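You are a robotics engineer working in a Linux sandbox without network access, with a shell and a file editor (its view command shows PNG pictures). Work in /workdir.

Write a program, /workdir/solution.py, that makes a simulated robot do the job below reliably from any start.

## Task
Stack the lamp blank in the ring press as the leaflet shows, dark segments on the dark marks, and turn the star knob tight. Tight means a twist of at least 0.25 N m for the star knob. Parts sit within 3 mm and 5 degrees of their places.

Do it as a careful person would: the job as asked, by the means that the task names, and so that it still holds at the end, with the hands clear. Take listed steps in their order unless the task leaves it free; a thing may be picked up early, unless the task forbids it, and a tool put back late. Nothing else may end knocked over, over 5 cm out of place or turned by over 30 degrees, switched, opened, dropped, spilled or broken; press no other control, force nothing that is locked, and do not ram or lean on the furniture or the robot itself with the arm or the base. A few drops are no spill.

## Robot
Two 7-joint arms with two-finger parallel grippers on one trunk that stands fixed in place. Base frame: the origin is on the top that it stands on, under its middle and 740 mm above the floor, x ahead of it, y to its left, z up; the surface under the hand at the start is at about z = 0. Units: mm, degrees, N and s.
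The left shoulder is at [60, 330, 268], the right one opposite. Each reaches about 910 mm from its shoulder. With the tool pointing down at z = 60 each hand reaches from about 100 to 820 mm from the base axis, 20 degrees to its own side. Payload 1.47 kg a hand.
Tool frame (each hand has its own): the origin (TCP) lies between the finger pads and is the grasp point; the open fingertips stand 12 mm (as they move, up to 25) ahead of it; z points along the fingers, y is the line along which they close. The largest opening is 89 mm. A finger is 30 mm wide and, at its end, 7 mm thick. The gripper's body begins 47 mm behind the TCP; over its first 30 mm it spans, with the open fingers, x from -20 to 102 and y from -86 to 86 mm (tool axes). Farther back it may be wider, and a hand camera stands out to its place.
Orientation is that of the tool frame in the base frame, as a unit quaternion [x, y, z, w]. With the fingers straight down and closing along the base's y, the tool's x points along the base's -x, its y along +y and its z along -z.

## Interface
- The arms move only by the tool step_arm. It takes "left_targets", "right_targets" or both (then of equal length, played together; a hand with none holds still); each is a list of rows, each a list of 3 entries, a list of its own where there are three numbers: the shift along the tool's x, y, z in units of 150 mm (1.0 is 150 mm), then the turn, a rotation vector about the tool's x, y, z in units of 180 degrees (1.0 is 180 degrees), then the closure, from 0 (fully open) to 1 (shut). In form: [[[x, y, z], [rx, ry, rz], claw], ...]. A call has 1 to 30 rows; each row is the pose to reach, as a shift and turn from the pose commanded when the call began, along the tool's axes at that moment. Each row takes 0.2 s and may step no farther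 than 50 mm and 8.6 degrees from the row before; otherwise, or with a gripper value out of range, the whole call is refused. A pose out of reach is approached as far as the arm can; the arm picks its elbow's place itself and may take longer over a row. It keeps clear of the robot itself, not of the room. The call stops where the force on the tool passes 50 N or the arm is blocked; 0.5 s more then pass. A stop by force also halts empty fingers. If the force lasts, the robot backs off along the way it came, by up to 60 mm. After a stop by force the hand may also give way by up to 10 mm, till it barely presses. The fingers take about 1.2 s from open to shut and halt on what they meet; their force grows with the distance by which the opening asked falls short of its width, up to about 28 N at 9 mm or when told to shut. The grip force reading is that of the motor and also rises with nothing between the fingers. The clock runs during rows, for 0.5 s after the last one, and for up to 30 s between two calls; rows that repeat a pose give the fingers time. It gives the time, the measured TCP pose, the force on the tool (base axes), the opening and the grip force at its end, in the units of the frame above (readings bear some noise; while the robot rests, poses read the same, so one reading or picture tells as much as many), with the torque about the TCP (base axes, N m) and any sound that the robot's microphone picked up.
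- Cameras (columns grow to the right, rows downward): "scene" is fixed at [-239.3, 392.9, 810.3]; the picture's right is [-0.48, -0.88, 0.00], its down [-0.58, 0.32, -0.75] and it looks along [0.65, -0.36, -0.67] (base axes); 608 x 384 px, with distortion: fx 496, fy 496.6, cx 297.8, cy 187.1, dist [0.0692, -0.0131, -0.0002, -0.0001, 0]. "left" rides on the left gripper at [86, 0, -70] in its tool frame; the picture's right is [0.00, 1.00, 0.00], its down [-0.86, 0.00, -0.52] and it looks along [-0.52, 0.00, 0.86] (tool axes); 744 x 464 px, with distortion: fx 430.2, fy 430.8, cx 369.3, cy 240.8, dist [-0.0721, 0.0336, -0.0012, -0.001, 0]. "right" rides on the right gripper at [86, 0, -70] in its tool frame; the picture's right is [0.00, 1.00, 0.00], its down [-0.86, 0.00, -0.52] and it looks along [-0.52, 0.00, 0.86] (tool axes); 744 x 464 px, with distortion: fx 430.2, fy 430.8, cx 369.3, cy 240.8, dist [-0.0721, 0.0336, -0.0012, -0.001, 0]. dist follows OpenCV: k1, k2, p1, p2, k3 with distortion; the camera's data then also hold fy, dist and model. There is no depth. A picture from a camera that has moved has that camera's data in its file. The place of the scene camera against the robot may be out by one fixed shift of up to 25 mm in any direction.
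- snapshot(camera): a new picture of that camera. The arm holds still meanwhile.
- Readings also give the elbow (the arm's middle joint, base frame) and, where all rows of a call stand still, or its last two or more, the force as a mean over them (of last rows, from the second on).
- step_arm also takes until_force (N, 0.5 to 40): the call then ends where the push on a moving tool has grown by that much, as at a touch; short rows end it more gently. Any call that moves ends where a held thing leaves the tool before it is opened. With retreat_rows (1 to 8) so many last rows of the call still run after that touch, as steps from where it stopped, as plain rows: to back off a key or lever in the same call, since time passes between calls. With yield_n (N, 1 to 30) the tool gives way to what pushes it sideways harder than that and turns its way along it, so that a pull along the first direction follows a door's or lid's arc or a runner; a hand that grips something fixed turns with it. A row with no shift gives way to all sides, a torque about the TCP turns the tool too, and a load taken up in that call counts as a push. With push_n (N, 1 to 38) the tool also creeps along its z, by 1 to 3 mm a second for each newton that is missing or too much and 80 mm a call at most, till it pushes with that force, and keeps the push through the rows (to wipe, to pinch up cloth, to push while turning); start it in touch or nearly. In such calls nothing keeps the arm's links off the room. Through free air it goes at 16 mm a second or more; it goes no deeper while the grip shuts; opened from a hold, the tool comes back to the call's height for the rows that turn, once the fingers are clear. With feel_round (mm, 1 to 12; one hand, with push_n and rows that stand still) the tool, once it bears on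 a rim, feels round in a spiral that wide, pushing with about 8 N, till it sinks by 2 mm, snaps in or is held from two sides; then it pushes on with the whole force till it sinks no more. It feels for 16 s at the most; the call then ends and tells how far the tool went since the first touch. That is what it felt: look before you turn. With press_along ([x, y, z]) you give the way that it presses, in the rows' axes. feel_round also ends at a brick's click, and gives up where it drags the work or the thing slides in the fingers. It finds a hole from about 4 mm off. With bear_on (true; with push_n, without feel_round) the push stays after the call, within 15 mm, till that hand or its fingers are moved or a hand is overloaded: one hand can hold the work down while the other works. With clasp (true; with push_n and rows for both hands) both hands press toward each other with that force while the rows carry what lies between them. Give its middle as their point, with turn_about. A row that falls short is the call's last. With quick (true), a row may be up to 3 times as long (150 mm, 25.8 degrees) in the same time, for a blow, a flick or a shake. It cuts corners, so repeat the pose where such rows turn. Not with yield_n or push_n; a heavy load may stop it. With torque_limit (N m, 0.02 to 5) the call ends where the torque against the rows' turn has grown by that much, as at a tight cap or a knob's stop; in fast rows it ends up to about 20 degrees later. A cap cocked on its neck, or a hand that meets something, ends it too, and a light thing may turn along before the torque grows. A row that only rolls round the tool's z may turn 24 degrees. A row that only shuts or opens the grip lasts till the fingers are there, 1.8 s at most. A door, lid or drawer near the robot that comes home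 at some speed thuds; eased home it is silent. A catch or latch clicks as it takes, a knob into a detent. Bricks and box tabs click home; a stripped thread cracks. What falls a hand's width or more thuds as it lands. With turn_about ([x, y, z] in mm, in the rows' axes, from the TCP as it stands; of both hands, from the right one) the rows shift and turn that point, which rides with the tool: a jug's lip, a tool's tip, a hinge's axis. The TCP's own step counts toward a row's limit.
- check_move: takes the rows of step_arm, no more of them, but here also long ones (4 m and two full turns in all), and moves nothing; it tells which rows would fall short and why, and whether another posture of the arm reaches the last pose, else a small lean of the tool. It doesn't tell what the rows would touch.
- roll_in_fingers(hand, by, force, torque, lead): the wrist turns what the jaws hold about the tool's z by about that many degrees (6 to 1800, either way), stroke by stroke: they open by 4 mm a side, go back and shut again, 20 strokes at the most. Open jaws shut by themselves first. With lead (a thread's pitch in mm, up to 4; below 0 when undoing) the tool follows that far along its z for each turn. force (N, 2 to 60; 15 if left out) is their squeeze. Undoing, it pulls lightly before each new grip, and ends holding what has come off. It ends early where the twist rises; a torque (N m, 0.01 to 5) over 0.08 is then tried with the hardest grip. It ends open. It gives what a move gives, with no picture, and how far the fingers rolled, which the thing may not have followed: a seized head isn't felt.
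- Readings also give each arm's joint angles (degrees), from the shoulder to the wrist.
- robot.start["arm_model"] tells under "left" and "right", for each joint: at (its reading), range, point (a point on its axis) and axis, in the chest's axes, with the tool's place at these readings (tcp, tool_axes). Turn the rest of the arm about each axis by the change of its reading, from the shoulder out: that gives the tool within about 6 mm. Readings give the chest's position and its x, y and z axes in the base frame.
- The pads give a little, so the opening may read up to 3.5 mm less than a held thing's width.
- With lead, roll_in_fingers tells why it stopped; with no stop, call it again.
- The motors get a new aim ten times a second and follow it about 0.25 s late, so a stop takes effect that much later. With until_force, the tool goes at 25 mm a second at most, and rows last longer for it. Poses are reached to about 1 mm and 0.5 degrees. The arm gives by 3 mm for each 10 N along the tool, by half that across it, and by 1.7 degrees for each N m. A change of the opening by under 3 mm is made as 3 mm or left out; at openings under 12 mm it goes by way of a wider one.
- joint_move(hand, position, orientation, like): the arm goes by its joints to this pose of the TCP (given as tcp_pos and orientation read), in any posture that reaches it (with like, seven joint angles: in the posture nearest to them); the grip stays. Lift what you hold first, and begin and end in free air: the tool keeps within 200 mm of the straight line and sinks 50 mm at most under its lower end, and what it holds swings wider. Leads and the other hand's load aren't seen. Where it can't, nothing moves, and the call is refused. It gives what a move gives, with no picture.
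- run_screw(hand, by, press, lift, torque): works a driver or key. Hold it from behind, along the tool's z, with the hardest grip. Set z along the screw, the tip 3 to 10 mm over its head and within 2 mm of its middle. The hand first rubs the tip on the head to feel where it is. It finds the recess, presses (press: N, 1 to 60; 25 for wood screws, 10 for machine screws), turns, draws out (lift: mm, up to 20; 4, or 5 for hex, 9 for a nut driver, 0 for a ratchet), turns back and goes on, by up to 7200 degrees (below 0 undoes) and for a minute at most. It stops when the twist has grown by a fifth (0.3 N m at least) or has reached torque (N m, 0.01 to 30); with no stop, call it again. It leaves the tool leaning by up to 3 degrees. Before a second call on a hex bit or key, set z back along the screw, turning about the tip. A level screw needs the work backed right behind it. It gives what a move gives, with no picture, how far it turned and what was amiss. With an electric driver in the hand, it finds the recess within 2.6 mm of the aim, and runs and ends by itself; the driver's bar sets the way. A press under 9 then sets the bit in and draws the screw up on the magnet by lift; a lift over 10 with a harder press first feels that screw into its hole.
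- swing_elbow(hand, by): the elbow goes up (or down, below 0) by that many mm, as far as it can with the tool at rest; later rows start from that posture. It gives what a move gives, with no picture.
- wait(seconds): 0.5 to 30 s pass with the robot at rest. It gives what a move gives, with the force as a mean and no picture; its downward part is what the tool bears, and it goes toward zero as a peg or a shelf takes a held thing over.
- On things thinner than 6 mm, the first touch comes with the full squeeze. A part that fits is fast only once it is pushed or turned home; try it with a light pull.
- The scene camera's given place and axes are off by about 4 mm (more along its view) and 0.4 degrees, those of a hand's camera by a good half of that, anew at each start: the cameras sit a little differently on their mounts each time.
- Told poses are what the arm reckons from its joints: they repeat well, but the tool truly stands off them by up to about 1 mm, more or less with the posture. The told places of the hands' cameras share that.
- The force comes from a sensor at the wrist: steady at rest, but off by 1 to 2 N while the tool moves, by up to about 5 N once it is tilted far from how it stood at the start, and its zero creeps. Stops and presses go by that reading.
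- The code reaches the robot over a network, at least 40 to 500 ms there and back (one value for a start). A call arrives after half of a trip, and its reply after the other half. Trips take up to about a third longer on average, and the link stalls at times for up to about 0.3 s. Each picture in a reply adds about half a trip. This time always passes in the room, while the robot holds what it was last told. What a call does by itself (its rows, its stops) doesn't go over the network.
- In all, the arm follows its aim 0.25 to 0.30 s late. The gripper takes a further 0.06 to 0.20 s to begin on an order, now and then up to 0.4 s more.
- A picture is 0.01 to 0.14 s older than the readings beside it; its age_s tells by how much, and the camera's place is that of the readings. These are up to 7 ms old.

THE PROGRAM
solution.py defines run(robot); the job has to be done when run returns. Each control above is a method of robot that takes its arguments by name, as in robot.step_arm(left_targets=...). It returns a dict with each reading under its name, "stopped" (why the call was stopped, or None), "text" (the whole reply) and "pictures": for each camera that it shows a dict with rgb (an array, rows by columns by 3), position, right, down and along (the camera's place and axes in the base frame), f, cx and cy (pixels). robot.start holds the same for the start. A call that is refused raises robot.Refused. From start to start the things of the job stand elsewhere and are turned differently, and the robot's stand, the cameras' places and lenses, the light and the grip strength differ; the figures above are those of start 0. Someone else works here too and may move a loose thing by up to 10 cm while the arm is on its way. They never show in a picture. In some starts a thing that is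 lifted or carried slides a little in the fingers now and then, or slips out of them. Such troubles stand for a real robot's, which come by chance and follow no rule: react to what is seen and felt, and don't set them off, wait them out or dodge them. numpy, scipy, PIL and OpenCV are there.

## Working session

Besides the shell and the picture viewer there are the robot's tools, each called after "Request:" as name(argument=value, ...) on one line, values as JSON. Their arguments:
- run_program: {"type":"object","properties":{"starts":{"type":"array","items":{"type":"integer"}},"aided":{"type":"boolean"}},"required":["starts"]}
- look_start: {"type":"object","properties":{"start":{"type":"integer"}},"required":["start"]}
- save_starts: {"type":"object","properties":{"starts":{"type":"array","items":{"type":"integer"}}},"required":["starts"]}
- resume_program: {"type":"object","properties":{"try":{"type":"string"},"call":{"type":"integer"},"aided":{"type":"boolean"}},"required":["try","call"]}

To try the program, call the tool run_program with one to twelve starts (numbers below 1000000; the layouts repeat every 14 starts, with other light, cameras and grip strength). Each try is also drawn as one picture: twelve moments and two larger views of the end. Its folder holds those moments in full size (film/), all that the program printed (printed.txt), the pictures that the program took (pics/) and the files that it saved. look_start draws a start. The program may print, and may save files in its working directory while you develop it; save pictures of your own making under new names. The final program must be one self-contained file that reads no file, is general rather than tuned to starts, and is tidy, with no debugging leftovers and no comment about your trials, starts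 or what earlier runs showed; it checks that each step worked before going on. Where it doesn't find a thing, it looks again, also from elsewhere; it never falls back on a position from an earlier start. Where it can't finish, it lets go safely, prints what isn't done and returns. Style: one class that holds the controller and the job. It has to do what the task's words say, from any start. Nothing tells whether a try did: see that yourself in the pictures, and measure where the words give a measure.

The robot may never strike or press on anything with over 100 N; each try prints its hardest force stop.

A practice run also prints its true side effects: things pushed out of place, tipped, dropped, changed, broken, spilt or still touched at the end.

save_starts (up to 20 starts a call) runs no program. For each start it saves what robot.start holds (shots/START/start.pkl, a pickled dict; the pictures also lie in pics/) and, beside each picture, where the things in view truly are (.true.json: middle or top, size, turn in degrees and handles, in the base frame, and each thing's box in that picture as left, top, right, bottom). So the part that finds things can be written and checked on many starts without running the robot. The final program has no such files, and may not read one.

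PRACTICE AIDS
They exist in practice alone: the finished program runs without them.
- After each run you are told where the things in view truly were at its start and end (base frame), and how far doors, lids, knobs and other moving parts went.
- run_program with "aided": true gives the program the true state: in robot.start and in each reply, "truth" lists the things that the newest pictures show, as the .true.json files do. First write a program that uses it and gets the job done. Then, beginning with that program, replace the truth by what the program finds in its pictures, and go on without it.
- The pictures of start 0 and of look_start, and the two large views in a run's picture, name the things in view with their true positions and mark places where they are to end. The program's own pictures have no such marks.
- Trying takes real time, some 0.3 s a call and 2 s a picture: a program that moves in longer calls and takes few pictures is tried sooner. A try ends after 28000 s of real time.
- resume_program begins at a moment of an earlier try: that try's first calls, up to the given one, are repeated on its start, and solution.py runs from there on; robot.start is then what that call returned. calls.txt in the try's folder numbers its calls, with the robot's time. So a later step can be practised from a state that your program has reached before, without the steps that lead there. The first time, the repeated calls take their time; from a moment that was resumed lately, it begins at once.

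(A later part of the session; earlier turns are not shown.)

```bash
cd /workdir && cat src/g_work.py
```

```text
    # ------------------------------------------------------------ looking

    def look(self, hand, picture=None):
        """A new view from a hand's camera, with balanced colours and the robot masked out."""
        view = make_view(picture or self.robot.snapshot(camera=hand)['pictures'][hand], hand, self.tool(hand))
        view.frame = view.told @ twist_pose(self.mounts[hand])
        view.rgb /= self.grey[hand]
        hide_robot(view, *({one: reading(one) for one in HANDS} for reading in (self.joints, self.tool, self.opening)))
        return view

    def look_round(self):
        """Four views from each hand; only the last joint turns, since the room isn't known yet."""
        views = []
        for hand in HANDS:
            joints = self.joints(hand)
            views.append(self.look(hand))
            for roll in sorted(wrap(joints[6] + np.array([90, 180, 270])), key=lambda angle: abs(angle - joints[6])):
                self.swing(hand, np.r_[joints[:6], np.clip(roll, -155, 155)])
                views.append(self.look(hand))
            grey = table_grey(views[-4:])
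            self.grey[hand] = self.grey[hand] * grey
            for view in views[-4:]:
                view.rgb /= grey
        return views

    def survey(self):
        """Finds the press, calibrates the cameras on it, and finds the leaflet, the walls and the parts.
        Tells whether the press was found."""
        for _ in range(3):
            views = self.look_round()
            press = find_press(views)
            if press is not None:
                break
            for hand in HANDS:
                self.slide(hand, raised(self.tool(hand), 60), until_force=8)
        else:
            return False
        masks = [mask_without(view, press_solids(press)[2:]) for view in views]
        press, self.mounts = fit_mounts(views, masks, press, self.opening('left'))
        self.press = raised(press, -press[2, 3])
        self.card = find_card(views, [mask_without(view, press_solids(self.press)) for view in views])
        masks = [mask_without(view, press_solids(self.press) + self.card_bodies(), 6) for view in views]
        self.sides = find_table(views, masks, self.press)
        self.places = self.open_places()
        self.unseen = 1.0 * (self.places[:, 2] < PLATE_TOP)
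        self.take_stock(views)
        return True

    def open_places(self):
        """A grid over all of the table and the press where a part could lie."""
        points, (plate, _, rod) = level_grid(self.press, 900, 30, 10).reshape(-1, 3), press_solids(self.press)
        points[gap_to(plate, points) < 12, 2] = 70
        bodies = [solid(rod.frame, rod.half, 30)] + self.card_bodies() + FIXTURES
        room = np.min([gap_to(body, points) for body in bodies] + [inside_table(self.press, self.sides, points)], 0)
        reach = np.min([norm(points[:, :2] - SHOULDER[hand][:2]) for hand in HANDS], 0)
        return points[(room > 12) & (reach < 900)]

    def take_stock(self, views):
        """Brings the list of loose parts up to date with what some views show."""
        hidden = press_solids(self.press) + self.stack_bodies() + self.card_bodies()
        masks = [table_mask(view, mask_without(view, hidden, 3), self.press, self.sides) for view in views]
        if self.held:
            blank_part(views, masks, self.held.kind, self.tool(self.held.hand) @ self.held.frame, 12)
        probes = self.places[:, None] + box_corners((-22, -22, -10), (22, 22, 16))
        for view, mask in zip(views, masks):
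            shown = ramp((sample(mask, project(view, probes)) > 0).mean(1), 0.6, 0.9)
            self.unseen *= 1 - shown * sureness(view.frame[:3, 3], self.places)
        for part in sorted(self.loose, key=lambda part: norm(part.frame[:3, 3] - views[0].frame[:3, 3])):
            self.check_part(part, views[0], masks[0])
            if any(part is other for other in self.loose):
                blank_part(views, masks, part.kind, part.frame, 4)
        for part in find_parts(views, masks):
            if all(apart(part.frame, other.frame) > 28 for other in self.loose):
                part.seen_from, part.seen_in = min(norm(view.frame[:3, 3] - part.frame[:3, 3]) for view in views), views[0].told
                self.loose.append(part)

    def check_part(self, part, view, mask):
        """Corrects a loose part's place by a view, or forgets the part if the view shows that it is gone."""
        shown, distance = share_shown(view, mask, part.kind, part.frame), norm(view.frame[:3, 3] - part.frame[:3, 3])
        if shown > 0.45 and distance < 520 and on_table(part.frame):
            found = find_again(view, mask, part)
            if found and (distance < max(part.seen_from, 260) or apart(found.frame, part.frame) > 6):
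                part.frame, part.seen_from, part.seen_in = found.frame, distance, view.told
            elif not found and shown > 0.9 and distance < 400:
                self.forget(part)

    def forget(self, part):
        self.loose = without(self.loose, part)
        self.suspect(part.frame[:3, 3], 170)

    def suspect(self, place, radius):
        """Marks the table round a place as to be looked at again."""
        self.unseen = np.maximum(self.unseen, 20 * np.exp(-2 * norm(self.places[:, :2] - place[:2]) / (0.6 * radius)))

    def doubt_surplus(self):
        """Where a kind has more parts than it should, one was mistaken: the least sure one is to be found anew."""
        for kind in KINDS:
            parts = [part for part in self.loose if part.kind == kind]
            if len(parts) > self.missing().count(kind):
                part = max(parts, key=lambda part: part.seen_from)
                if part.seen_from > 380 or self.random.random() < 0.4:
                    self.forget(part)

    def search(self, kind):
        """Takes the look that is likeliest to show a missing part, by what hasn't been seen well of the table.
        While a part is astray, one that seems to lie flat is examined too."""
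        self.doubt_surplus()
        odds = self.unseen * np.exp(-(norm(self.places - self.press[:3, 3]) / 500) ** 2)
        crowd, targets = np.exp(-(norm(self.places[:, None] - self.places) / 120) ** 2) @ odds, []
        for _ in range(4):
            targets.append(self.places[crowd.argmax()])
            crowd *= norm(self.places - targets[-1]) > 220
        tools = [viewing_pose(target, yaw, lean, 330) for target in targets for lean in (5, 31, 55)
                 for yaw in np.arange(self.random.uniform(0, 30), 360, 30)]
        shown = np.array([in_sight(tool, self.places, self.screens()) for tool in tools])
        index, view = self.look_from(tools, 500 * (1 - shown @ odds / (shown @ odds).max()))
        self.unseen *= 1 - 0.6 * shown[np.argmax(shown @ odds) if view is None else index]
        if view is None:
            return
        known = list(self.loose)
        self.take_stock([view])
        fresh = [part for part in without(self.loose, *known) if part.kind == kind]
        if self.astray or not fresh:
            self.loose = without(self.loose, *fresh)
            found = self.examine(kind, [view])
            self.astray = 0 if found else max(self.astray - 1, 0)
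            for part in [found] if found else fresh:
                self.note(part)

    def screens(self):
        """The solids that may hide a place."""
        return FIXTURES + self.card_bodies() + self.stack_bodies()

    def look_aside(self, target, views, distance=270):
        """A view of a place from another side than those of some views, or None."""
        tools = [viewing_pose(target, yaw, lean, distance) for lean in (-8, 10, 55)
                 for yaw in np.arange(self.random.uniform(0, 20), 360, 20)]
        tolls = np.array([600 * (in_sight(tool, target[None], self.screens())[0] == 0) for tool in tools], float)
        sights = np.array([carry(tool, CAMERA_PLACE) - target for tool in tools]) / distance
        for view in views:
            sight = view.frame[:3, 3] - target
            tolls += 400 * np.exp(-(norm(sights - sight / norm(sight)) / 0.55) ** 2)
        return self.look_from(tools, tolls)[1]

    def examine(self, kind, views):
        """Looks in some views for a part that may lie any way, on anything; a likely one is looked at from three
        sides in all. Gives the part, or None."""
        views, centre = list(views), on_level(views[0], [views[0].centre], 20)[0]
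        while True:
            masks = [table_mask(view, mask_without(view, press_solids(self.press)[2:] + self.card_bodies(), 3),
                                self.press, self.sides) for view in views]
            frame, score = find_stray(views, masks, kind, self.blocks(), centre, self.random)
            if score < 0.22 + 0.04 * len(views):
                return None
            centre = carry(frame, (0, 0, KINDS[kind].height / 2))
            part = Record(kind=kind, frame=frame, seen_from=300, seen_in=None)
            part.frame = min(like_poses(part, 360), key=tilt_of)
            view = None if len(views) == 3 or on_table(part.frame) and score > 0.8 else self.look_aside(centre, views)
            if view is None:
                return part
            views.append(view)

    def note(self, part):
        """Adds a part to the stack if it lies in a free seat, else to the loose ones."""
        for seat in self.seats(part.kind) if part.kind != 'star knob' else ():
            if min(moved_by(frame, seat) for frame in like_poses(part, 2)) < 4.5:
                return self.stack.append(Record(kind=part.kind, frame=seat))
        if on_table(part.frame):
            part.frame = flat_pose(*part.frame[:2, 3], yaw_of(part.frame))
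        self.loose.append(part)

    def inspect(self, segments, views):
        """Makes sure that stacked segments lie in their seats, from up to three sides. One that doesn't is loose again."""
        def doubted():
            masks = [mask_without(view, press_solids(self.press)[2:]) for view in views]
            return [part for part in segments if not any(lies_at(*seen, part.kind, part.frame) for seen in zip(views, masks))]

        for _ in range(3 - len(views)):
            segments = doubted()
            view = segments and self.look_aside(np.mean([part.frame[:3, 3] for part in segments], 0) + (0, 0, 26), views)
            views = views + [view] * bool(view)
        for part in doubted() if views else ():
            self.stack = without(self.stack, part)
            self.note(self.examine(part.kind, views[::-1]) or part)

    def look_from(self, tools, tolls):
        """Looks with either hand from the best of some tool poses. Gives its index and the view, or None for both."""
        plans = []
        for hand in HANDS:
            options = self.approaches(hand, [[tool] for tool in tools], self.opening(hand), [], tolls=tolls)
            if options:
                sights = np.array([carry(tools[k], CAMERA_PLACE + np.outer(range(90, 331, 40), CAMERA_AXIS)) for k in options.index])
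                gaps = norm(sights[:, :, None] - arm_balls(hand, options.joints)[:, None]) - ARM_BALLS[:, 4]
                options.cost += 3 * np.maximum(60 - gaps.min((1, 2)), 0)
                plans.append(((options.cost + TRAVEL_COST * joint_distance(options.joints, self.joints(hand))).min(), hand, options))
        for _, hand, options in sorted(plans, key=lambda plan: plan[0]):
            index = self.travel(hand, options)
            if index is not None:
                return options.index[index], self.look(hand)
        return None, None

    # ------------------------------------------------------------ handling parts

    def holds(self):
        return 0.91 * self.held.width < self.opening(self.held.hand) < self.held.width + 3

    def touch_down(self, hand, goal, force=4.0, beyond=3.5):
        """Lowers the tool to somewhat beyond a pose, the last of the way slowly, till it touches.
        Gives how far above the pose it stopped."""
        if self.tool(hand)[2, 3] < goal[2, 3] + 13 or self.slide(hand, raised(goal, 11), step=4, until_force=force + 4):
            self.slide(hand, raised(goal, -beyond), step=1.2, until_force=force)
        return self.tool(hand)[2, 3] - goal[2, 3]

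    def feel_round(self, hand, width):
        """Lets the held part, which bears on a rim, feel for its way down."""
        rows = [[[0, 0, 0], [0, 0, 0], self.closure[hand]]] * 5
        self.state = self.robot.step_arm(**{hand + '_targets': rows}, push_n=8, feel_round=width,
                                         press_along=list(-self.tool(hand)[2, :3]))

    def lift_to(self, hand, z):
        self.slide(hand, raised(self.tool(hand), z - self.tool(hand)[2, 3]), step=12)

    def pick(self, plan):
        """Takes a part as planned, after a last look at it; tells whether the hand holds it."""
        hand, part, grip = plan.hand, plan.part, plan.grip
        self.set_jaws(hand, grip.width + plan.play)
        index = self.travel(hand, plan)
        if index is None:
            return False
        away = np.subtract(*plan.ways[plan.index[index]])[:3, 3]
        view = self.look(hand)
        self.take_stock([view])
        if on_table(part.frame) and part.seen_in is not view.told:
            self.forget(part)
            return False
        hover = self.tool(hand)
        tool = min((frame @ grip.tool for frame in like_poses(part, 2)), key=lambda tool: turn_between(tool, hover))
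        bodies = self.neighbours(part) + self.stack_bodies()
        if apart(shifted(tool, away), hover) > 18 or turn_between(tool, hover) > 14 or hand_gap(
                [hover, shifted(tool, 0.65 * away), tool], hand_points(self.opening(hand)), bodies) < 1:
            return False
        posture = self.joints(hand)
        self.slide(hand, shifted(tool, 0.65 * away))
        if self.slide(hand, tool, step=4, until_force=6):
            self.set_jaws(hand, 0)
            self.held = load_of(hand, part.kind, grip)
            self.held.frame[::2, 3] = (inverse(self.tool(hand)) @ tool @ self.held.frame)[::2, 3]
            self.held.first = self.held.frame
        self.loose = without(self.loose, part)
        if not (self.held and self.holds()):
            self.lose(hand, grip.width + plan.play)
            self.mishaps.append((hand, posture))
        self.slide(hand, shifted(tool, away), step=12)
        return self.held is not None and self.check_hold() is not None

    def check_hold(self):
        """Looks how the held part lies in the fingers. Gives the view, or None if the part is gone."""
        if not self.holds():
            return self.lose(self.held.hand)
        view = self.look(self.held.hand)
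        frame = fit_hold(view, self.held.kind, self.held.frame) if tilt_of(self.held.rest) < 1 else None
        self.held.frame = self.held.frame if frame is None else frame
        return view

    def lose(self, hand, opening=60):
        """Notes that the part which a hand should hold is astray near it; the next few looks are for that part."""
        self.held, self.astray = None, 4
        self.suspect(self.tool(hand)[:3, 3], 200)
        self.set_jaws(hand, opening)

    def sight_press(self, view):
        """The press as a near view shows it, which is what counts for a part seen in the same view.
        The mean of these sightings becomes the press's known place."""
        mask = mask_without(view, press_solids(self.press)[2:])
        blank_part([view], [mask], self.held.kind, self.tool(self.held.hand) @ self.held.frame, 6)
        for part in self.stack:
            blank_part([view], [mask], part.kind, part.frame, 5)
        frame, share, count = fit_edges([view], [mask], press_edges(), self.press, ON_TABLE_NEAR, (8, 6, 4, 3, 2, 2))
        if share < 0.5 or count < 25:
            return self.press
        self.sightings.append(frame[:2, 3])
        self.press = flat_pose(*np.median(self.sightings, 0), yaw_of(self.press))
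        return frame

    def aim(self, over):
        """Holds the part at a pose and looks, until its hold is known. Gives the last view, or None if it is gone."""
        for _ in range(3):
            hold = self.held.frame
            self.slide(self.held.hand, over @ inverse(hold))
            view = self.check_hold()
            if view is None or moved_by(hold, self.held.frame) < 3:
                break
        return view

    def seat_segment(self, over_fence, seat):
        """Touches the fence with the held segment, then lowers it into the pocket; it has to sink by the fence's height."""
        hand, rim = self.held.hand, FENCE_TOP - PLATE_TOP
        outside, inside = (raised(frame, seat[2, 3] - frame[2, 3]) @ inverse(self.held.frame) for frame in (over_fence, seat))
        self.slide(hand, raised(outside, 32))
        level = self.touch_down(hand, raised(outside, rim), 3, rim + 3.5)
        if not -4.8 < level < 8:
            return level < 0
        self.slide(hand, raised(outside, level + rim + 3), raised(inside, level + rim + 3), step=1.5, until_force=8)
        if self.touch_down(hand, raised(inside, level)) > 3 and self.state['stopped']:
            self.feel_round(hand, 3)
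        return self.tool(hand)[2, 3] < inside[2, 3] + level + 3

    def find_rod(self, seat, depth):
        """Lowers the held part till the rod stands that deep in its hole; tells whether it does."""
        hand = self.held.hand
        tip = raised(seat, ROD_TOP - seat[2, 3]) @ inverse(self.held.frame)
        self.slide(hand, raised(tip, 7))
        if not self.slide(hand, raised(tip, -depth - 3), step=1.2, until_force=3):
            self.feel_round(hand, 4)
        return self.tool(hand)[2, 3] < tip[2, 3] - depth

    def thread_on(self, seat):
        """Puts the held part over the rod and lowers it onto the stack."""
        hand = self.held.hand
        if not self.find_rod(seat, 5):
            return False
        z = (seat @ inverse(self.held.frame))[2, 3]
        for _ in range(3):
            if self.touch_down(hand, raised(self.tool(hand), z - self.tool(hand)[2, 3])) < 3.5:
                return True
            self.feel_round(hand, 2)
        return False

    def screw_on(self, seat):
        """Starts the held knob on the rod with one stroke; tells whether it then withstands a light pull."""
        hand = self.held.hand
        self.roll(hand, -STROKE / 2 - self.wound(hand))
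        knob = self.tool(hand) @ self.held.frame
        tip = shifted(self.tool(hand), (*seat[:2, 3], ROD_TOP) - knob[:3, 3])
        self.slide(hand, raised(tip, 7))
        if self.touch_down(hand, raised(tip, -4), 3) > 2.7:
            self.feel_round(hand, 4)
        if abs(self.tool(hand)[2, 3] - tip[2, 3] + 2.5) > 5:
            return False
        self.roll(hand, STROKE, push_n=4)
        z = self.tool(hand)[2, 3]
        self.slide(hand, raised(self.tool(hand), 11), step=0.8, until_force=4)
        return self.tool(hand)[2, 3] < z + 4

    def new_stroke(self, hand, place):
        """Lets go of the knob, winds the hand back by whole faces of the knob and grips again at a place."""
        self.set_jaws(hand, KINDS['star knob'].width + 12)
        self.roll(hand, -30 * round((STROKE / 2 + self.wound(hand)) / 30))
        self.slide(hand, pose(place, tool_axes(yaw_of(self.tool(hand)) + 180)))
        self.set_jaws(hand, 0)

    def tighten(self, hand):
        """Runs the knob down the rod stroke by stroke, and turns it till it resists well over the twist asked.
        Tells whether it does."""
        self.held, place, twists = None, self.tool(hand)[:3, 3], [0.55, 0.55, 0.45, 0.45, 0.35]
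        for _ in range(20):
            self.new_stroke(hand, place)
            start = self.wound(hand)
            self.roll(hand, STROKE, torque_limit=0.15)
            place[2] -= THREAD_PITCH * (self.wound(hand) - start) / 360
            if self.state['stopped'] and twists:
                self.new_stroke(hand, place)
                self.state = self.robot.roll_in_fingers(hand=hand, by=90, torque=twists.pop(0), lead=THREAD_PITCH)
                if 'twist' in (self.state['stopped'] or ''):
                    return True
        return False

    def let_go(self, hand, width, z):
        """Opens the fingers and lifts them to a height."""
        self.held = None
        self.set_jaws(hand, width + 12)
        self.lift_to(hand, z)

    def carry_to(self, spot):
        """Carries the held part over a spot or, with none given, over a seat. Gives its way down from there, or None."""
        options = self.plan_put(self.held, spot)
        index = options and self.travel(self.held.hand, options)
        if not self.holds():
            self.lose(self.held.hand)
        return None if index is None or not self.held else options.ways[options.index[index]]

    def put_in(self):
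        """Takes the held part to its seat; if it doesn't go in, it is still held."""
        hand, kind = self.held.hand, self.held.kind
        way = self.carry_to(None)
        if way is None:
            return
        back, posture, way = self.tool(hand), self.joints(hand), inverse(self.press) @ np.array(way)
        if kind == 'star knob':
            self.make_way(hand, np.array([np.r_[posture[:6], roll] for roll in (-100, 0, 100)]))
        for _ in range(3):
            view = self.aim(self.press @ way[1])
            if view is None or moved_by(self.held.first, self.held.frame) > (5 if kind == 'star knob' else 12):
                break
            height, seat = self.tool(hand)[2, 3], levelled(self.press @ way[-1])
            if 'segment' in kind:
                fitted = self.seat_segment(*self.sight_press(view) @ way[[2, -1]])
            else:
                fitted = self.screw_on(seat) if kind == 'star knob' else self.thread_on(seat)
            if fitted and self.holds():
                return self.leave_seated(levelled(self.press @ way[-1]), height, back)
            self.lift_to(hand, height)
        else:
            self.mishaps.append((hand, posture))
        self.slide(hand, pose(back[:3, 3], self.tool(hand)[:3, :3]))

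    def leave_seated(self, seat, height, back):
        """Lets go of a seated part, lifts the hand to a height and takes it back. The knob is turned tight first;
        a segment is inspected afterwards, and with the last one all of them are."""
        held, hand = self.held, self.held.hand
        if held.kind == 'star knob':
            self.tight = self.tighten(hand)
        self.let_go(hand, held.width, height)
        self.stack.append(Record(kind=held.kind, frame=seat))
        self.mishaps, view = [], self.look(hand) if 'segment' in held.kind else None
        self.slide(hand, pose(back[:3, 3], self.tool(hand)[:3, :3]))
        if view:
            self.inspect(self.stack if len(self.stack) == 8 else self.stack[-1:], [view])

    def set_down(self, first=None):
        """Puts the held part on the table: at the spot given, else at the first free one that the arm gets to."""
        held, hand = self.held, self.held.hand
        for spot in [first] * (first is not None) + self.spots(held, [hand], hand):
            way = self.carry_to(spot)
            view = way and self.check_hold()
            if not self.held:
                return
            if view:
                self.take_stock([view])
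                if hand_gap(way[-1:], part_points(held.kind), self.neighbours()) > 4:
                    break
        height, lowest = self.tool(hand)[2, 3], carry(self.tool(hand) @ held.frame, part_points(held.kind))[:, 2].min()
        self.touch_down(hand, raised(self.tool(hand), -lowest), beyond=16)
        frame = self.tool(hand) @ held.frame
        self.let_go(hand, held.width, height)
        self.loose.append(Record(kind=held.kind, frame=flat_pose(*frame[:2, 3], yaw_of(frame)), seen_from=300, seen_in=None))

    # ------------------------------------------------------------ a leaflet that has fallen over the work

    def sight_card(self):
        """Looks from two sides where the leaflet lies."""
        target, views = carry(self.card @ inverse(TENT), TENT_ROOM.frame[:3, 3]), []
        for _ in range(2):
            views += filter(None, [self.look_aside(target, views, 480)])
        masks = [mask_without(view, press_solids(self.press) + self.stack_bodies()) for view in views]
        found = find_card(views, masks) if views else None
        self.card = self.card if found is None else found
        return views

    def move_card(self, spots):
        """Takes the leaflet by a side edge to the best of some spots; tells whether it lies at one of them."""
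        plan = self.plan_card(spots)
        if plan is None:
            return False
        hand, tool = plan.hand, self.card @ plan.grip.tool
        self.set_jaws(hand, CARD_JAWS)
        if self.travel(hand, plan) is None:
            return False
        if self.slide(hand, tool, step=4, until_force=5):
            self.set_jaws(hand, 0)
            self.held = load_of(hand, 'leaflet', plan.grip)
        if self.held and self.holds():
            self.card = None
            self.slide(hand, raised(tool, HOVER), step=5)
            index = self.travel(hand, plan.put)
            if index is None:
                self.travel(hand, self.approaches(hand, [[raised(tool, HOVER)]], 0, []))
            self.touch_down(hand, tool if index is None else plan.ways[plan.put.index[index]][1], beyond=8)
            self.card = self.tool(hand) @ self.held.frame
        self.held = None
        self.set_jaws(hand, CARD_JAWS)
        self.slide(hand, card_way(self.tool(hand))[0], step=12)
        self.sight_card()
        return min(moved_by(self.card, spot @ TENT) for spot, _ in spots) < 20

    def park_card(self):
        """Moves a leaflet that lies pitched to where it covers little, and looks at what lay under it."""
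        if self.card is None or tilt_of(self.card) < 45:
            return
        was = self.card @ inverse(TENT)
        self.card_home = was if self.card_home is None else self.card_home
        any(self.move_card(self.card_spots()) for _ in range(3))
        view = self.look_aside(carry(was, TENT_ROOM.frame[:3, 3] * (1, 1, 0)), [], 400)
        if view:
            self.take_stock([view])

    def return_card(self):
        """Puts a leaflet that was moved back as it lay, but just clear of the stack; tells whether it lies so."""
        if self.card_home is None:
            return True
        spots = [(shifted(self.card_home, (x, y, 0)), 0) for x, y in np.vstack([circle(20, 12), (0, 0)])]
        spot = max(spots, key=lambda spot: min(gap_to(TENT_ROOM, carry(inverse(spot[0]), self.press[:3, 3])), 120))
        return moved_by(self.card, spot[0] @ TENT) < 20 or any(self.move_card([spot]) for _ in range(3))

    # ------------------------------------------------------------ the whole job

    def missing(self):
        """The kinds of the parts that aren't stacked yet, in their order."""
        stacked = [part.kind for part in self.stack]
        return [kind for k, kind in enumerate(ORDER) if ORDER[:k].count(kind) >= stacked.count(kind)]

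    def next_part(self):
        """One try at the part that comes next: a look for it, a move to a better spot, or the move into the press."""
        kind = self.missing()[0]
        parts = [part for part in self.loose if part.kind == kind and not self.astray]
        parts = [part for part in parts if not on_table(part.frame)] or parts
        plan = self.plan_transfer(parts) if parts else None
        if plan is None:
            for part in parts:
                self.forget(part)
            return self.search(kind)
        if self.pick(plan) and plan.spot is None:
            self.put_in()
        if self.held:
            self.set_down(plan.spot)
            if kind == 'shoulder disc' and plan.spot is None:
                self.inspect(self.stack, [])

    def build(self):
        """Stacks part after part, till all are in or one has had too many tries."""
        most, tries = 0, 0
        while self.missing() and tries < 30:
            if tries % 10 == 9 or not (tries or most):
                self.park_card()
            self.next_part()
            most, tries = max(most, len(self.stack)), (tries + 1) * (len(self.stack) <= most)

    def stand_back(self):
        """Puts down what is still held, puts the leaflet back and takes the hands away from the press."""
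        if self.held:
            self.set_down()
        if not self.return_card():
            print('Not done: the leaflet is not back where it lay.')
        rod = carry(self.press, (0, 0, ROD_TOP))
        for hand in HANDS:
            if norm(self.tool(hand)[:3, 3] - rod) < 250:
                rests = self.rests(hand)
                rests.cost += np.maximum(300 - norm(link_frames(hand, rests.joints)[0][:, 6] - rod), 0)
                self.travel(hand, rests)

    def run(self):
        if self.survey():
            try:
                self.build()
            except self.robot.Refused as refusal:
                print(f'A move was refused: {refusal}')
            self.stand_back()
        else:
            print('The ring press was not found.')
        if self.missing():
            print(f'Not done: {", ".join(self.missing())} not stacked, and the star knob not turned tight.')
        else:
            print('Done.' if self.tight else 'Not done: all is stacked, but the star knob is not tight.')


def run(robot):
    LampBlankJob(robot).run()
```

```bash
cd /workdir && cat src/a_geo.py && cat dev.py
```

```text
"""Stacks the lamp blank in the ring press and turns the star knob tight.

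Lengths are in mm, angles in degrees, forces in N; a pose is a 4 x 4 matrix in the base frame.
"""
from itertools import islice, product
from types import SimpleNamespace as Record

import cv2
import numpy as np
from scipy.spatial import ConvexHull
from scipy.spatial.transform import Rotation

# ---------------------------------------------------------------- the press and the parts

PLATE_HALF, PLATE_TOP, FENCE_TOP, ROD_RADIUS, ROD_TOP = (115.0, 105.0), 18.0, 25.3, 5.0, 160.5
HUB_APOTHEM, FENCE_INNER, FENCE_OUTER, SLOT_RADIUS = 44.0, 76.0, 88.0, 60.0
TAN_OCTANT = np.tan(np.pi / 8)
HOLE_RADIUS = 5.4

# Colours are ranges of brightness (the table's is 1), of yellowness and of the redness that goes beyond it.
DARK_WOOD, PALE_WOOD = ((0.08, 1.25), (0.02, 0.28), (0.022, 0.15)), ((0.6, 2.6), (0.05, 0.22), (-0.05, 0.022))
KINDS = {
    'dark segment': Record(width=30.0, height=26.0, colour=DARK_WOOD),
    'pale segment': Record(width=30.0, height=26.0, colour=PALE_WOOD),
    'shoulder disc': Record(width=53.0, height=36.0, colour=((0.1, 1.4), (0.09, 0.36), (0.03, 0.2))),
    'large ring': Record(width=58.0, height=20.0, colour=PALE_WOOD),
    'middle ring': Record(width=50.0, height=20.0, colour=((0.2, 1.4), (0.0, 0.22), (0.16, 0.45))),
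    'small ring': Record(width=42.0, height=20.0, colour=DARK_WOOD),
    'washer': Record(width=36.0, height=9.0, colour=((0.3, 3.0), (-0.08, 0.15), (-0.08, 0.07))),
    'star knob': Record(width=56.0, height=30.0, colour=((0.0, 1.2), (-0.06, 0.14), (-0.06, 0.07))),
}
ORDER = ['dark segment'] * 4 + ['pale segment'] * 4 + list(KINDS)[2:]
WOODEN = list(KINDS)[:6]
DISC_RADIUS, DISC_PLATE = 78.0, 16.0
KNOB_TIP, KNOB_VALLEY, KNOB_HUB, KNOB_NECK = 27.5, 19.0, 11.0, 15.0
THREAD_PITCH = 1.5
CARD_WIDTH, CARD_FACE, CARD_FOOT, CARD_FOLD = 420.0, 297.0, 193.0, 60.0

# ---------------------------------------------------------------- the robot

HANDS = ('left', 'right')
SHOULDER = {'left': np.array([60.0, 330.0, 268.0]), 'right': np.array([60.0, -330.0, 268.0])}
JOINT_SIGN = {'left': np.array([-1, 1, -1, 1, -1, 1, -1.0]), 'right': np.ones(7)}
JOINT_RANGE = np.array([[-175, 175], [-116, 118], [-175, 175], [-3, 181], [-175, 175], [-95, 178], [-175, 175.0]])
UPPER_ARM, FOREARM, HAND = np.array([52.5, 0, 293]), np.array([-77.5, 0, 342.5]), np.array([-76, 0, 246.8])
FULL_OPENING = 89.0
CAMERA_PLACE, CAMERA_AXIS = np.array([85.7, 0, -70.3]), np.array([-0.52, 0, 0.854])

# Balls that cover the left arm: link, centre in the link's axes, radius. The right arm is its mirror image.
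ARM_BALLS = np.array([
    (0, 0, 0, -215, 58), (0, 0, 0, -150, 55), (0, 0, 0, -80, 55), (0, 0, 0, 0, 56), (0, 0, -45, 0, 54),
    (1, 0, -82, 0, 60), (1, 0, -84, 55, 54), (1, 0, -82, 105, 54), (1, 0, -45, 105, 52), (1, 0, 0, 105, 56),
    (1, 0, 0, 165, 50), (2, -52, 0, -85, 48), (2, -42, -5, -42, 50), (2, 0, 0, 0, 50), (3, 0, 62, 0, 54),
    (3, -40, 68, 45, 46), (3, -77, 60, 92, 52), (3, -77, 0, 95, 50), (3, -77, 0, 150, 46), (4, 0, 0, -150, 46),
    (4, 0, 25, -100, 42), (4, 0, 50, -52, 38), (4, 0, 48, 0, 44), (5, 0, 0, 0, 44), (5, -40, 0, 5, 48),
    (5, -76, 0, 0, 50), (5, -76, 0, 50, 44), (5, -76, 0, 90, 42)], float)
BALL_LINK = ARM_BALLS[:, 0].astype(int)


# ---------------------------------------------------------------- geometry

def turn(axis, angle):
    """Rotation matrices about axis 0, 1 or 2 for any array of angles."""
    angle = np.radians(angle)
    i, j = (axis + 1) % 3, (axis + 2) % 3
    out = np.zeros(np.shape(angle) + (3, 3))
    out[..., axis, axis] = 1
    out[..., i, i] = out[..., j, j] = np.cos(angle)
    out[..., j, i] = np.sin(angle)
    out[..., i, j] = -out[..., j, i]
    return out


def wrap(angle, period=360.0):
    return (angle + period / 2) % period - period / 2


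def norm(vectors):
    return np.sqrt((np.asarray(vectors) ** 2).sum(-1))


def pose(place=(0, 0, 0), axes=np.eye(3)):
    out = np.eye(4)
    out[:3, :3], out[:3, 3] = axes, place
    return out


def flat_pose(x, y, yaw=0.0, z=0.0):
    return pose((x, y, z), turn(2, yaw))


def twist_pose(six):
    return pose(six[:3], Rotation.from_rotvec(six[3:], degrees=True).as_matrix())


def levelled(frame):
    return flat_pose(*frame[:2, 3], yaw_of(frame), frame[2, 3])


def inverse(frame):
    return pose(-frame[:3, 3] @ frame[:3, :3], frame[:3, :3].T)


def carry(frame, points):
    return np.asarray(points, float) @ frame[:3, :3].T + frame[:3, 3]


def shifted(frame, by):
    return pose(frame[:3, 3] + by, frame[:3, :3])


def raised(frame, by):
    return shifted(frame, (0, 0, by))


def yaw_of(frame):
    return np.degrees(np.arctan2(frame[1, 0], frame[0, 0]))


def tilt_of(frame):
    return np.degrees(np.arccos(np.clip(frame[2, 2], -1, 1)))


def on_table(frame):
    """Whether a part's pose is that of one lying flat on the table."""
    return tilt_of(frame) < 5 and frame[2, 3] < 4


def turn_between(one, other):
    return np.degrees(np.arccos(np.clip(((one[:3, :3] * other[:3, :3]).sum() - 1) / 2, -1, 1)))


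def moved_by(one, other):
    """How far a part's rim moves from one pose to another."""
    corners = box_corners((-20, -20, 0), (20, 20, 25))
    return norm(carry(one, corners) - carry(other, corners)).max()


def apart(one, other):
    """Distance of two poses as seen from above."""
    return norm(one[:2, 3] - other[:2, 3])


def tool_axes(yaw, lean=0.0):
    """Fingers down; a positive lean tips the hand toward yaw, which brings its camera over the fingertips."""
    return turn(2, yaw) @ np.diag([-1.0, 1.0, -1.0]) @ turn(1, lean)


def circle(radius, count=24):
    angle = np.arange(count) * 2 * np.pi / count
    return np.stack([np.cos(angle), np.sin(angle)], 1) * np.reshape(radius, (-1, 1))


def oblong(half_x, half_y):
    return np.array([(-1, -1), (1, -1), (1, 1), (-1, 1.0)]) * (half_x, half_y)


def octagon(apothem):
    return circle(apothem / np.cos(np.pi / 8), 8) @ turn(2, 22.5)[:2, :2].T


def trapezium(inner, outer, inset=0.0):
    near, far = inner * TAN_OCTANT - inset, outer * TAN_OCTANT - inset
    return np.array([(inner, -near), (outer, -far), (outer, far), (inner, near)])


def at_height(outline, z):
    return np.c_[outline, np.full(len(outline), z)]


def prisms(kind):
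    """A part's shape from its foot up, as (outline, bottom, top). A segment's x points away from the rod."""
    size = KINDS[kind]
    if 'segment' in kind:
        return [(trapezium(45, 75) - (SLOT_RADIUS, 0), 0, size.height)]
    if kind == 'shoulder disc':
        return [(circle(DISC_RADIUS, 48), 0, DISC_PLATE), (circle(size.width / 2, 36), DISC_PLATE, size.height)]
    if kind == 'star knob':
        lobes = np.tile([KNOB_TIP, KNOB_TIP - 1.2, KNOB_VALLEY + 1, KNOB_VALLEY, KNOB_VALLEY + 1, KNOB_TIP - 1.2], 6)
        return [(circle(KNOB_HUB), 0, KNOB_NECK), (circle(lobes, 36), KNOB_NECK, size.height)]
    return [(circle(size.width / 2, 36), 0, size.height)]


MARKS = [trapezium(47, 73, 2) @ turn(2, 90 * k)[:2, :2].T for k in range(4)]
FENCES = [trapezium(FENCE_INNER, FENCE_OUTER) @ turn(2, 45 * k)[:2, :2].T for k in range(8)]
PRESS_PRISMS = ([(oblong(*PLATE_HALF), 0, PLATE_TOP)] + [(mark, PLATE_TOP, PLATE_TOP + 0.1) for mark in MARKS]
                + [(outline, PLATE_TOP, FENCE_TOP) for outline in FENCES + [octagon(HUB_APOTHEM)]])


def placed(shape, frame):
    """The prisms of a thing that lies flat, in the base frame."""
    return [(carry(frame, at_height(outline, 0))[:, :2], frame[2, 3] + bottom, frame[2, 3] + top)
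            for outline, bottom, top in shape]


def box_corners(low, high):
    return np.array([(x, y, z) for x in (low[0], high[0]) for y in (low[1], high[1]) for z in (low[2], high[2])], float)


# ---------------------------------------------------------------- kinematics

def link_frames(hand, joints):
    """Origins and axes of the seven links; the last is the tool frame."""
    angles = np.asarray(joints, float) * JOINT_SIGN[hand] + (0, 0, 0, 0, 0, 0, 180)
    axes = [turn(2, angles[..., 0])]
    for k in range(1, 7):
        axes.append(axes[-1] @ turn(2 - k % 2, angles[..., k]))
    shoulder = SHOULDER[hand] + 0 * angles[..., :3]
    elbow = shoulder + axes[2] @ UPPER_ARM
    wrist = elbow + axes[3] @ FOREARM
    tcp = wrist + axes[5] @ HAND
    return np.stack([shoulder, shoulder, elbow, elbow, wrist, wrist, tcp], -2), np.stack(axes, -3)


def tool_pose(hand, joints):
    origins, axes = link_frames(hand, joints)
    return pose(origins[6], axes[6])


def postures(hand, tool, rolls=np.arange(-168, 169, 3.0), margin=6.0):
    """All sets of joint angles that reach a tool pose, for the given values of the last joint."""
    t7 = rolls * JOINT_SIGN[hand][6]
    r6 = tool[:3, :3] @ turn(2, -t7 - 180)
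    back = np.einsum('nij,ni->nj', r6, SHOULDER[hand] - tool[:3, 3] + r6 @ HAND)
    upper, fore = norm(UPPER_ARM), norm(FOREARM)
    cosine = (norm(back) ** 2 - upper ** 2 - fore ** 2) / (2 * upper * fore)
    t7, r6, back, cosine = (a[np.abs(cosine) < 1] for a in (t7, r6, back, cosine))
    t4 = np.degrees(np.arccos(cosine) + np.arctan2(UPPER_ARM[0], UPPER_ARM[2]) - np.arctan2(FOREARM[0], FOREARM[2]))
    chord = -(FOREARM + turn(1, -t4) @ UPPER_ARM)
    cosine = chord[:, 2] / np.hypot(back[:, 0], back[:, 2])
    t7, r6, back, t4, chord, cosine = (np.concatenate([a[np.abs(cosine) < 1]] * 2)
                                       for a in (t7, r6, back, t4, chord, cosine))
    t6 = np.degrees(np.arccos(cosine) * np.repeat([1, -1], len(t7) // 2) - np.arctan2(back[:, 0], back[:, 2]))
    t6 = wrap(t6 - 40) + 40
    back = np.einsum('nij,nj->ni', turn(1, t6), back)
    t5 = wrap(np.degrees(np.arctan2(0, chord[:, 0]) - np.arctan2(back[:, 1], back[:, 0])))
    r3 = r6 @ turn(1, -t6) @ turn(2, -t5) @ turn(1, -t4)
    t1 = np.degrees(np.arctan2(r3[:, 1, 2], r3[:, 0, 2]))
    t2 = np.degrees(np.arccos(np.clip(r3[:, 2, 2], -1, 1)))
    t3 = np.degrees(np.arctan2(r3[:, 2, 1], -r3[:, 2, 0]))
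    joints = np.vstack([np.c_[t1, t2, t3, t4, t5, t6, t7],
                        np.c_[wrap(t1 + 180), -t2, wrap(t3 + 180), t4, t5, t6, t7]]) * JOINT_SIGN[hand]
    return joints[((joints > JOINT_RANGE[:, 0] + margin) & (joints < JOINT_RANGE[:, 1] - margin)).all(1)]


def fingertip(opening):
    """How far the fingertips stand ahead of the TCP."""
    return -30 + np.sqrt(55 ** 2 - (opening / 2 - 9) ** 2)


def finger_boxes(opening):
    """The two fingers and their linkages as boxes (low corner, high corner) in tool axes."""
    tip, inner = fingertip(opening), opening / 2
    boxes = []
    for half, near, far, back, front in ((15, 0, 7, 11, 0), (15, 0, 14, 41, 11), (9, 2, 28, 56, 38), (8, 8, 42, 68, 52),
                                         (8, 16, 55 - 0.13 * opening, 86, 66)):
        for side in (1, -1):
            low, high = sorted((side * (inner + near), side * (inner + far)))
            boxes.append(((-half, low, tip - back), (half, high, tip - front)))
    return boxes


BODY_BOXES = [((-20, -52, -80), (27, 52, -47)), ((-56, -30, -120), (-20, 30, -80)), ((-32, -50, -150), (36, 50, -80)),
              ((72, -14, -98), (106, 14, -68)), ((36, -12, -128), (76, 12, -92))]


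def arm_balls(hand, joints):
    origins, axes = link_frames(hand, joints)
    local = ARM_BALLS[:, 1:4] * (1, 1 if hand == 'left' else -1, 1)
    return origins[..., BALL_LINK, :] + np.einsum('...nij,nj->...ni', axes[..., BALL_LINK, :, :], local)


# ---------------------------------------------------------------- obstacles

def solid(frame, half, radius=0.0, skin=0.0):
    """A box whose upright edges are rounded; with no width, a cylinder of that radius. A skin adds to it all round."""
    return Record(frame=frame, half=np.array(half, float), radius=radius, skin=skin)


def post(x, y, radius, top, bottom=0.0, skin=0.0):
    return solid(flat_pose(x, y, z=(top + bottom) / 2), (0, 0, (top - bottom) / 2), radius, skin)


def gap_to(body, points):
    """Signed distance of points from a solid."""
    beyond = np.abs((points - body.frame[:3, 3]) @ body.frame[:3, :3]) - body.half
    x, y, z = beyond[..., 0], beyond[..., 1], beyond[..., 2]
    side = np.hypot(np.maximum(x, 0), np.maximum(y, 0)) + np.minimum(np.maximum(x, y), 0) - body.radius
    return np.hypot(np.maximum(side, 0), np.maximum(z, 0)) + np.minimum(np.maximum(side, z), 0) - body.skin


def solid_corners(body):
    rim = np.vstack([circle(body.radius, 12) + body.half[:2] * (i, j) for i in (1, -1) for j in (1, -1)])
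    return carry(body.frame, np.vstack([at_height(rim, body.half[2]), at_height(rim, -body.half[2])]))


def part_solids(kind, frame):
    if kind == 'leaflet':
        return card_solids(frame)
    if 'segment' in kind:
        return [solid(frame @ pose((0, 0, 13)), (15, 31, 13))]
    return [solid(frame @ pose((0, 0, (top + bottom) / 2)), (0, 0, (top - bottom) / 2), norm(outline).max())
            for outline, bottom, top in prisms(kind)]


def press_solids(frame):
    x, y = frame[:2, 3]
    return [solid(raised(frame, PLATE_TOP / 2), (*PLATE_HALF, PLATE_TOP / 2)),
            post(x, y, FENCE_OUTER + 7, FENCE_TOP), post(x, y, ROD_RADIUS, ROD_TOP)]


def card_solids(frame):
    """The leaflet: a foot along its -x from the fold, which is its y axis, and a face that leans over the foot."""
    face = frame @ pose((0, 0, 7), turn(1, CARD_FOLD))
    return [solid(face @ pose((-CARD_FACE / 2, 0, 0)), (CARD_FACE / 2, CARD_WIDTH / 2, 3)),
            solid(frame @ pose((-CARD_FOOT / 2, 0, 1)), (CARD_FOOT / 2, CARD_WIDTH / 2, 2))]


# The leaflet's pose where it lies pitched like a tent with its fold over the origin, and the room that it then takes.
TENT = pose((0, 0, 191), turn(1, 261))
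TENT_ROOM = solid(pose((-105, 0, 95)), (135, CARD_WIDTH / 2, 95))

TRUNK = [post(0, 0, 46, 48), solid(pose((-10, 0, 78)), (82, 31, 34)),
         solid(pose((-77.5, 0, 410), turn(1, -14.5)), (0, 0, 335), 23), solid(pose((-170, 0, 800)), (80, 80, 80))]
PEDESTALS = {hand: [post(*SHOULDER[hand][:2], 65, 14), post(*SHOULDER[hand][:2], 49, 210),
                    solid(flat_pose(*SHOULDER[hand][:2] - (70, 0), z=35), (30, 25, 25))] for hand in HANDS}
FIXTURES = PEDESTALS['left'] + PEDESTALS['right'] + TRUNK
# The robot keeps its hands 20 mm off a hull round each pedestal.
HULLS = [post(*SHOULDER[hand][:2], radius, top, skin=14.8) for hand in HANDS for radius, top in ((61, 77), (49.5, 210))]
"""Development wrapper: logging, saved looks, saved states for resume."""
import sys,time,pickle,os,json,traceback,functools
sys.path.insert(0,'/workdir')
import numpy as np
import lamp
from lamp import *
np.set_printoptions(precision=1,suppress=True,linewidth=200)
LOG=open('log.txt','w'); T0=time.time()
def log(*a): print(*a,file=LOG,flush=True)
def fmt(T):
    return 'None' if T is None else f'({T[0,3]:.1f},{T[1,3]:.1f},{T[2,3]:.1f} y{yaw_of(T):.1f} t{tilt_of(T):.1f})'
class Spy:
    def __init__(s,robot): s.r=robot; s.start=robot.start; s.Refused=robot.Refused; s.n=0; s.last=robot.start; s.truth=robot.start.get('truth'); s.pic=None
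    def __getattr__(s,name):
        f=getattr(s.r,name)
        def call(**k):
            s.n+=1
            try: o=f(**k)
            except s.r.Refused as e:
                log(f'  #{s.n} {name} REFUSED {e}')
                if name=='joint_move':
                    j=JOB[0]; h=k['hand']; line=np.linspace(j.joints(h),k['like'],12); g=j.gauge(h)(line); T=link_frames(h,line)[0][:,6]
                    log('     from',j.joints(h),'to',np.array(k['like']),'p',np.array(k['position']),f'slack {g.min():.0f} idx{g.min(0).argmin()} sink{T[[0,-1],2].min()-T[:,2].min():.0f}')
                raise
            if 'truth' in o: s.truth=o['truth']
            if name=='snapshot': s.pic=o['pictures'][k['camera']]; return o
            s.last=o
            h=k.get('hand') or ('left' if 'left_targets' in k else 'right')
            ex={a:b for a,b in k.items() if a not in('press_along','left_targets','right_targets','position','orientation','like','hand')}
            rows=len(k.get(h+'_targets',[]))
            extra=[l for l in o['text'].split('\n') if l and not any(l.startswith(x) for x in('t:','left_','right_','chest','truth','right joints','left joints','stopped in'))]
            if name=='joint_move': ex='dq%.0f'%np.abs(np.array(o[h+'_joint angles'])-k['like']).max()
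            log(f"  #{s.n} t{o['t']:.0f} {name[:5]} {h[0]} {rows or ''} {ex or ''} p{np.array(o[h+'_tcp_pos'])} F{np.array(o[h+'_wrist_force'])} M{np.array(o[h+'_wrist_torque'])*100} op{o[h+'_opening']} g{o[h+'_grip_force']}",('STOP '+str(o['stopped']).split(';')[0]) if o['stopped'] else '',' | '.join(extra)[:400])
            j=JOB[0]
            if j is not None and j.sides is not None:
                j.state=o; g=make_gauge(h,j.room_bodies(h)+j.table_bodies()[-2:]*(j.card is not None),j.carried(h)[:0],all_balls(HANDS[h=='left'],j.joints(HANDS[h=='left']),j.carried(HANDS[h=='left'])))(j.joints(h))[0]
                if g.min()<-10: log(f'   NEAR {g.min():.0f} idx{g.argmin()} J{j.joints(h)}')
            return o
        return call
def state(j): return {k:v for k,v in vars(j).items() if k not in('robot','state','survey')}
def short(x):
    if isinstance(x,np.ndarray): return fmt(x) if x.shape==(4,4) else str(x) if x.size<9 else f'arr{x.shape}'
    if isinstance(x,Record):
        if hasattr(x,'rgb'): return 'view'
        if hasattr(x,'grip'): return f'plan[{x.hand} {short(x.part)} lean{x.grip.lean} w{x.grip.width} play{x.play} c{getattr(x,"total",0):.0f} spot{short(x.spot)}]'
        if hasattr(x,'kind'): return x.kind+fmt(x.frame)
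        if hasattr(x,'cost'): return f'opts{len(x.cost)} c{x.cost.min():.0f}'
        return 'rec'
    if isinstance(x,(list,tuple)) and len(x)>12: return f'list{len(x)}'
    if isinstance(x,(list,tuple)): return '['+' '.join(map(short,x))+']'
    if isinstance(x,float): return f'{x:.2f}'
    return str(x)
def trace(owner,name,enter=False,skip=1):
    f=getattr(owner,name)
    @functools.wraps(f)
    def g(*a,**k):
        t=time.time()
        if enter: log(f'{name}({" ".join(map(short,a[skip:]))}) real{time.time()-T0:.0f}')
        r=f(*a,**k)
        log(f' {name}{"" if enter else short(a[skip:])} -> {short(r)}'+(f' [{time.time()-t:.0f}s]' if time.time()-t>3 else '')); return r
    setattr(owner,name,g)
J=LampBlankJob
for n in('pick','put_in','search'): trace(J,n,True)
for n in('plan_transfer','touch_down','sight_press','forget','suspect','thread_on','seat_segment','screw_on','leave_seated','carry_to','find_rod','tighten','examine','note','lose','move_card','return_card'):
    if hasattr(J,n): trace(J,n)
_tr=J.travel
def travel(s,hand,options):
    r=_tr(s,hand,options)
    if r is None:
        log(' TRAVEL FAILED',hand); pickle.dump((state(s),{k:x for k,x in s.state.items() if k not in('pictures','text')},hand,options),open(f'travel{s.robot.n}.pkl','wb'))
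    return r
J.travel=travel
_look=J.look; LOOKS=[]
def look(s,hand,picture=None):
    v=_look(s,hand,picture); r=s.robot
    LOOKS.append(pickle.dumps(dict(n=r.n,hand=hand,caller=sys._getframe(1).f_code.co_name,pic={k:x for k,x in r.pic.items() if k!='rgb'},job=state(s),state={k:x for k,x in s.state.items() if k not in('pictures','text')},truth=r.truth)))
    os.makedirs('looks',exist_ok=True); open(f'looks/{r.n:03d}.pkl','wb').write(LOOKS.pop()); cv2.imwrite(f'looks/{r.n:03d}.png',r.pic['rgb'][...,::-1])
    log(f'  #{r.n} look {hand} by {sys._getframe(1).f_code.co_name}'); return v
J.look=look
_la=lamp.lies_at
def lies_at(view,mask,kind,seat):
    o,_,top=prisms(kind)[-1]; f,sh,c=fit_edges([view],[mask],edges_of(o,top,2.5),seat,(3,3,0.3,1e-3,1e-3,4),(6,4,3,2,2),faint=True)
    r=_la(view,mask,kind,seat); log(f' lies_at {r} share{sh:.2f} n{c} off{apart(f,seat):.1f}',fmt(seat),true_near(kind,seat)); return r
lamp.lies_at=lies_at
_fh=lamp.fit_hold
def fit_hold(view,kind,in_tool):
    r=_fh(view,kind,in_tool); tool=view.tool
    d=None if r is None else np.r_[r[:3,3]-in_tool[:3,3],Rotation.from_matrix(r[:3,:3]@in_tool[:3,:3].T).as_rotvec(degrees=True)]
    log(' fit_hold change',d,'world',fmt(tool@(in_tool if r is None else r)),true_near(kind,tool@in_tool)); return r
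lamp.fit_hold=fit_hold
_fc=lamp.find_card
def find_card(views,masks):
    F=_fc(views,masks); log(' find_card',len(views),None if F is None else fmt(F@inverse(TENT)),'was',None if JOB[0].card is None else fmt(JOB[0].card@inverse(TENT)),None if F is None else carry(F,(-96.5,0,132.5)),true_near('leaflet',F) if F is not None else ''); return F
lamp.find_card=find_card
_fs=lamp.find_stray
def find_stray(views,masks,kind,blocks,centre,random):
    F,s=_fs(views,masks,kind,blocks,centre,random); log(f' find_stray {kind} views{len(views)} score {s:.2f}',fmt(F),'c',carry(F,(0,0,KINDS[kind].height/2)),true_near(kind,F)); return F,s
lamp.find_stray=find_stray
SPY=[None]; JOB=[None]
def true_near(kind,F):
    T=SPY[0].truth
    if not T: return ''
    T=T['things'] if isinstance(T,dict) else T
    T=[t for t in T if t['name'][:4]==kind[:4] or kind=='washer' and 'washer' in t['name']]
    if not T: return 'true: none'
    t=min(T,key=lambda t:norm(np.array(t['centre'])-F[:3,3])); return f"true {t['centre']} yaw{wrap(t['yaw']-90*('segm' in kind)):.0f} tilt{t['tilt']}"
_ts=J.take_stock
def take_stock(s,views):
    before={id(p):p.frame for p in s.loose}; keep=list(s.loose); r=_ts(s,views)
    for p in s.loose:
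        if id(p) not in before: log('  new',short(p),true_near(p.kind,p.frame))
        elif before[id(p)] is not p.frame: log('  upd',short(p),f'by {apart(p.frame,before[id(p)]):.1f}',true_near(p.kind,p.frame))
    return r
J.take_stock=take_stock
STUCK=[]
_np=J.next_part
def next_part(s):
    os.makedirs('states',exist_ok=True); pickle.dump(state(s),open(f'states/{s.robot.n:03d}.pkl','wb'))
    log(f'=== state {s.robot.n} stack {len(s.stack)} loose {len(s.loose)} unseen {s.unseen.sum():.0f}')
    if len(s.stack)>=CONF.get('stop',99): raise RuntimeError('dev stop')
    STUCK.append(len(s.stack))
    if STUCK.count(len(s.stack))>CONF.get('stuck',12): raise RuntimeError('dev stuck')
    return _np(s)
J.next_part=next_part
_ct=J.carry_to; DROPS=[]; RNG=[None]
def carry_to(s,spot):
    """chaos: drop the part on purpose, to practise finding it"""
    c=CONF.get('chaos'); held=s.held; h=held.hand
    if c and spot is None and len(s.stack) not in DROPS and len(s.stack) in c.get('at',range(14)):
        if RNG[0] is None: RNG[0]=np.random.default_rng(int(abs(s.press[0,3]*100))+c.get('seed',0))
        r=RNG[0]; DROPS.append(len(s.stack))
        if r.random()<c.get('p',0.6):
            for _ in range(40):
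                near=r.random()<c.get('near',0.6); a=r.uniform(0,6.28); d=r.uniform(45,150) if near else r.uniform(150,330)
                if held.kind=='shoulder disc': d+=70
                xy=s.press[:2,3]+d*np.array([np.cos(a),np.sin(a)])
                H=relief(s.blocks(),np.r_[xy,0],60)[35:85,35:85].max()
                tilt=r.uniform(0,25 if held.kind=='shoulder disc' else 75)*(r.random()<0.85); b=r.uniform(0,360)
                rest=pose(axes=turn(2,b)@turn(0,tilt)@turn(2,-b)); rest=raised(rest,-carry(rest,part_points(held.kind))[:,2].min())
                sp=flat_pose(*xy,r.uniform(0,360),H+r.uniform(15,40))
                if hand_gap([sp@rest],part_points(held.kind),s.neighbours()+s.stack_bodies()+TRUNK)<8: continue
                o=s.plan_put(Record(**{**vars(held),'rest':rest}),sp)
                if not o or o.cost.min()>120: continue
                if min(carry(w[-1]@inverse(held.frame),hand_points(held.width+20))[:,2].min() for w in o.ways)<10: continue
                i=s.travel(h,o)
                if i is None: break
                s.slide(h,o.ways[o.index[i]][-1]@inverse(held.frame),step=12,until_force=6); log('CHAOS drop',held.kind,fmt(sp@rest))
                s.set_jaws(h,held.width+25); s.lift_to(h,s.tool(h)[2,3]+HOVER); s.lose(h); return None
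            if not s.holds(): s.lose(h); return None
    return _ct(s,spot)
J.carry_to=carry_to
_ti=J.tighten
def tighten(s,hand):
    r=_ti(s,hand)
    if r and CONF.get('probe'):
        def yaw():
            s.robot.snapshot(camera=hand); T=s.robot.truth; T=T['things'] if isinstance(T,dict) else T
            return [t['yaw'] for t in T if 'knob' in t['name']]
        s.new_stroke(hand,s.tool(hand)[:3,3]); out=[(0,yaw(),s.state[hand+'_wrist_torque'][2])]; w=s.wound(hand)
        for k in range(7):
            s.roll(hand,1.0+0.5*k,step=0.25); m=s.state[hand+'_wrist_torque'][2]; out.append((round(s.wound(hand)-w,1),yaw(),m))
        log('PROBE',out)
    return r
J.tighten=tighten
CONF=json.load(open('/workdir/conf.json'))
def run(robot):
    spy=SPY[0]=Spy(robot); j=JOB[0]=J(spy)
    if CONF.get('state') and robot.start['t']>0:
        vars(j).update(pickle.load(open(CONF['state'],'rb'))); spy.n=int(os.path.basename(CONF['state'])[:3]); j.survey=lambda:True
        if 'left_tcp_pos' not in j.state: j.state=spy.wait(seconds=0.5)
    try:
        if CONF.get('script'): exec(open(CONF['script']).read(),{**globals(),'j':j,'robot':spy})
        else: j.run()
    except RuntimeError as e: log('ABORT',e)
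    except Exception: log(traceback.format_exc()); print(traceback.format_exc()[-200:])
    log('END stack',len(j.stack),f'real {time.time()-T0:.0f}s'); print('stack',len(j.stack),f'real {time.time()-T0:.0f}')
```

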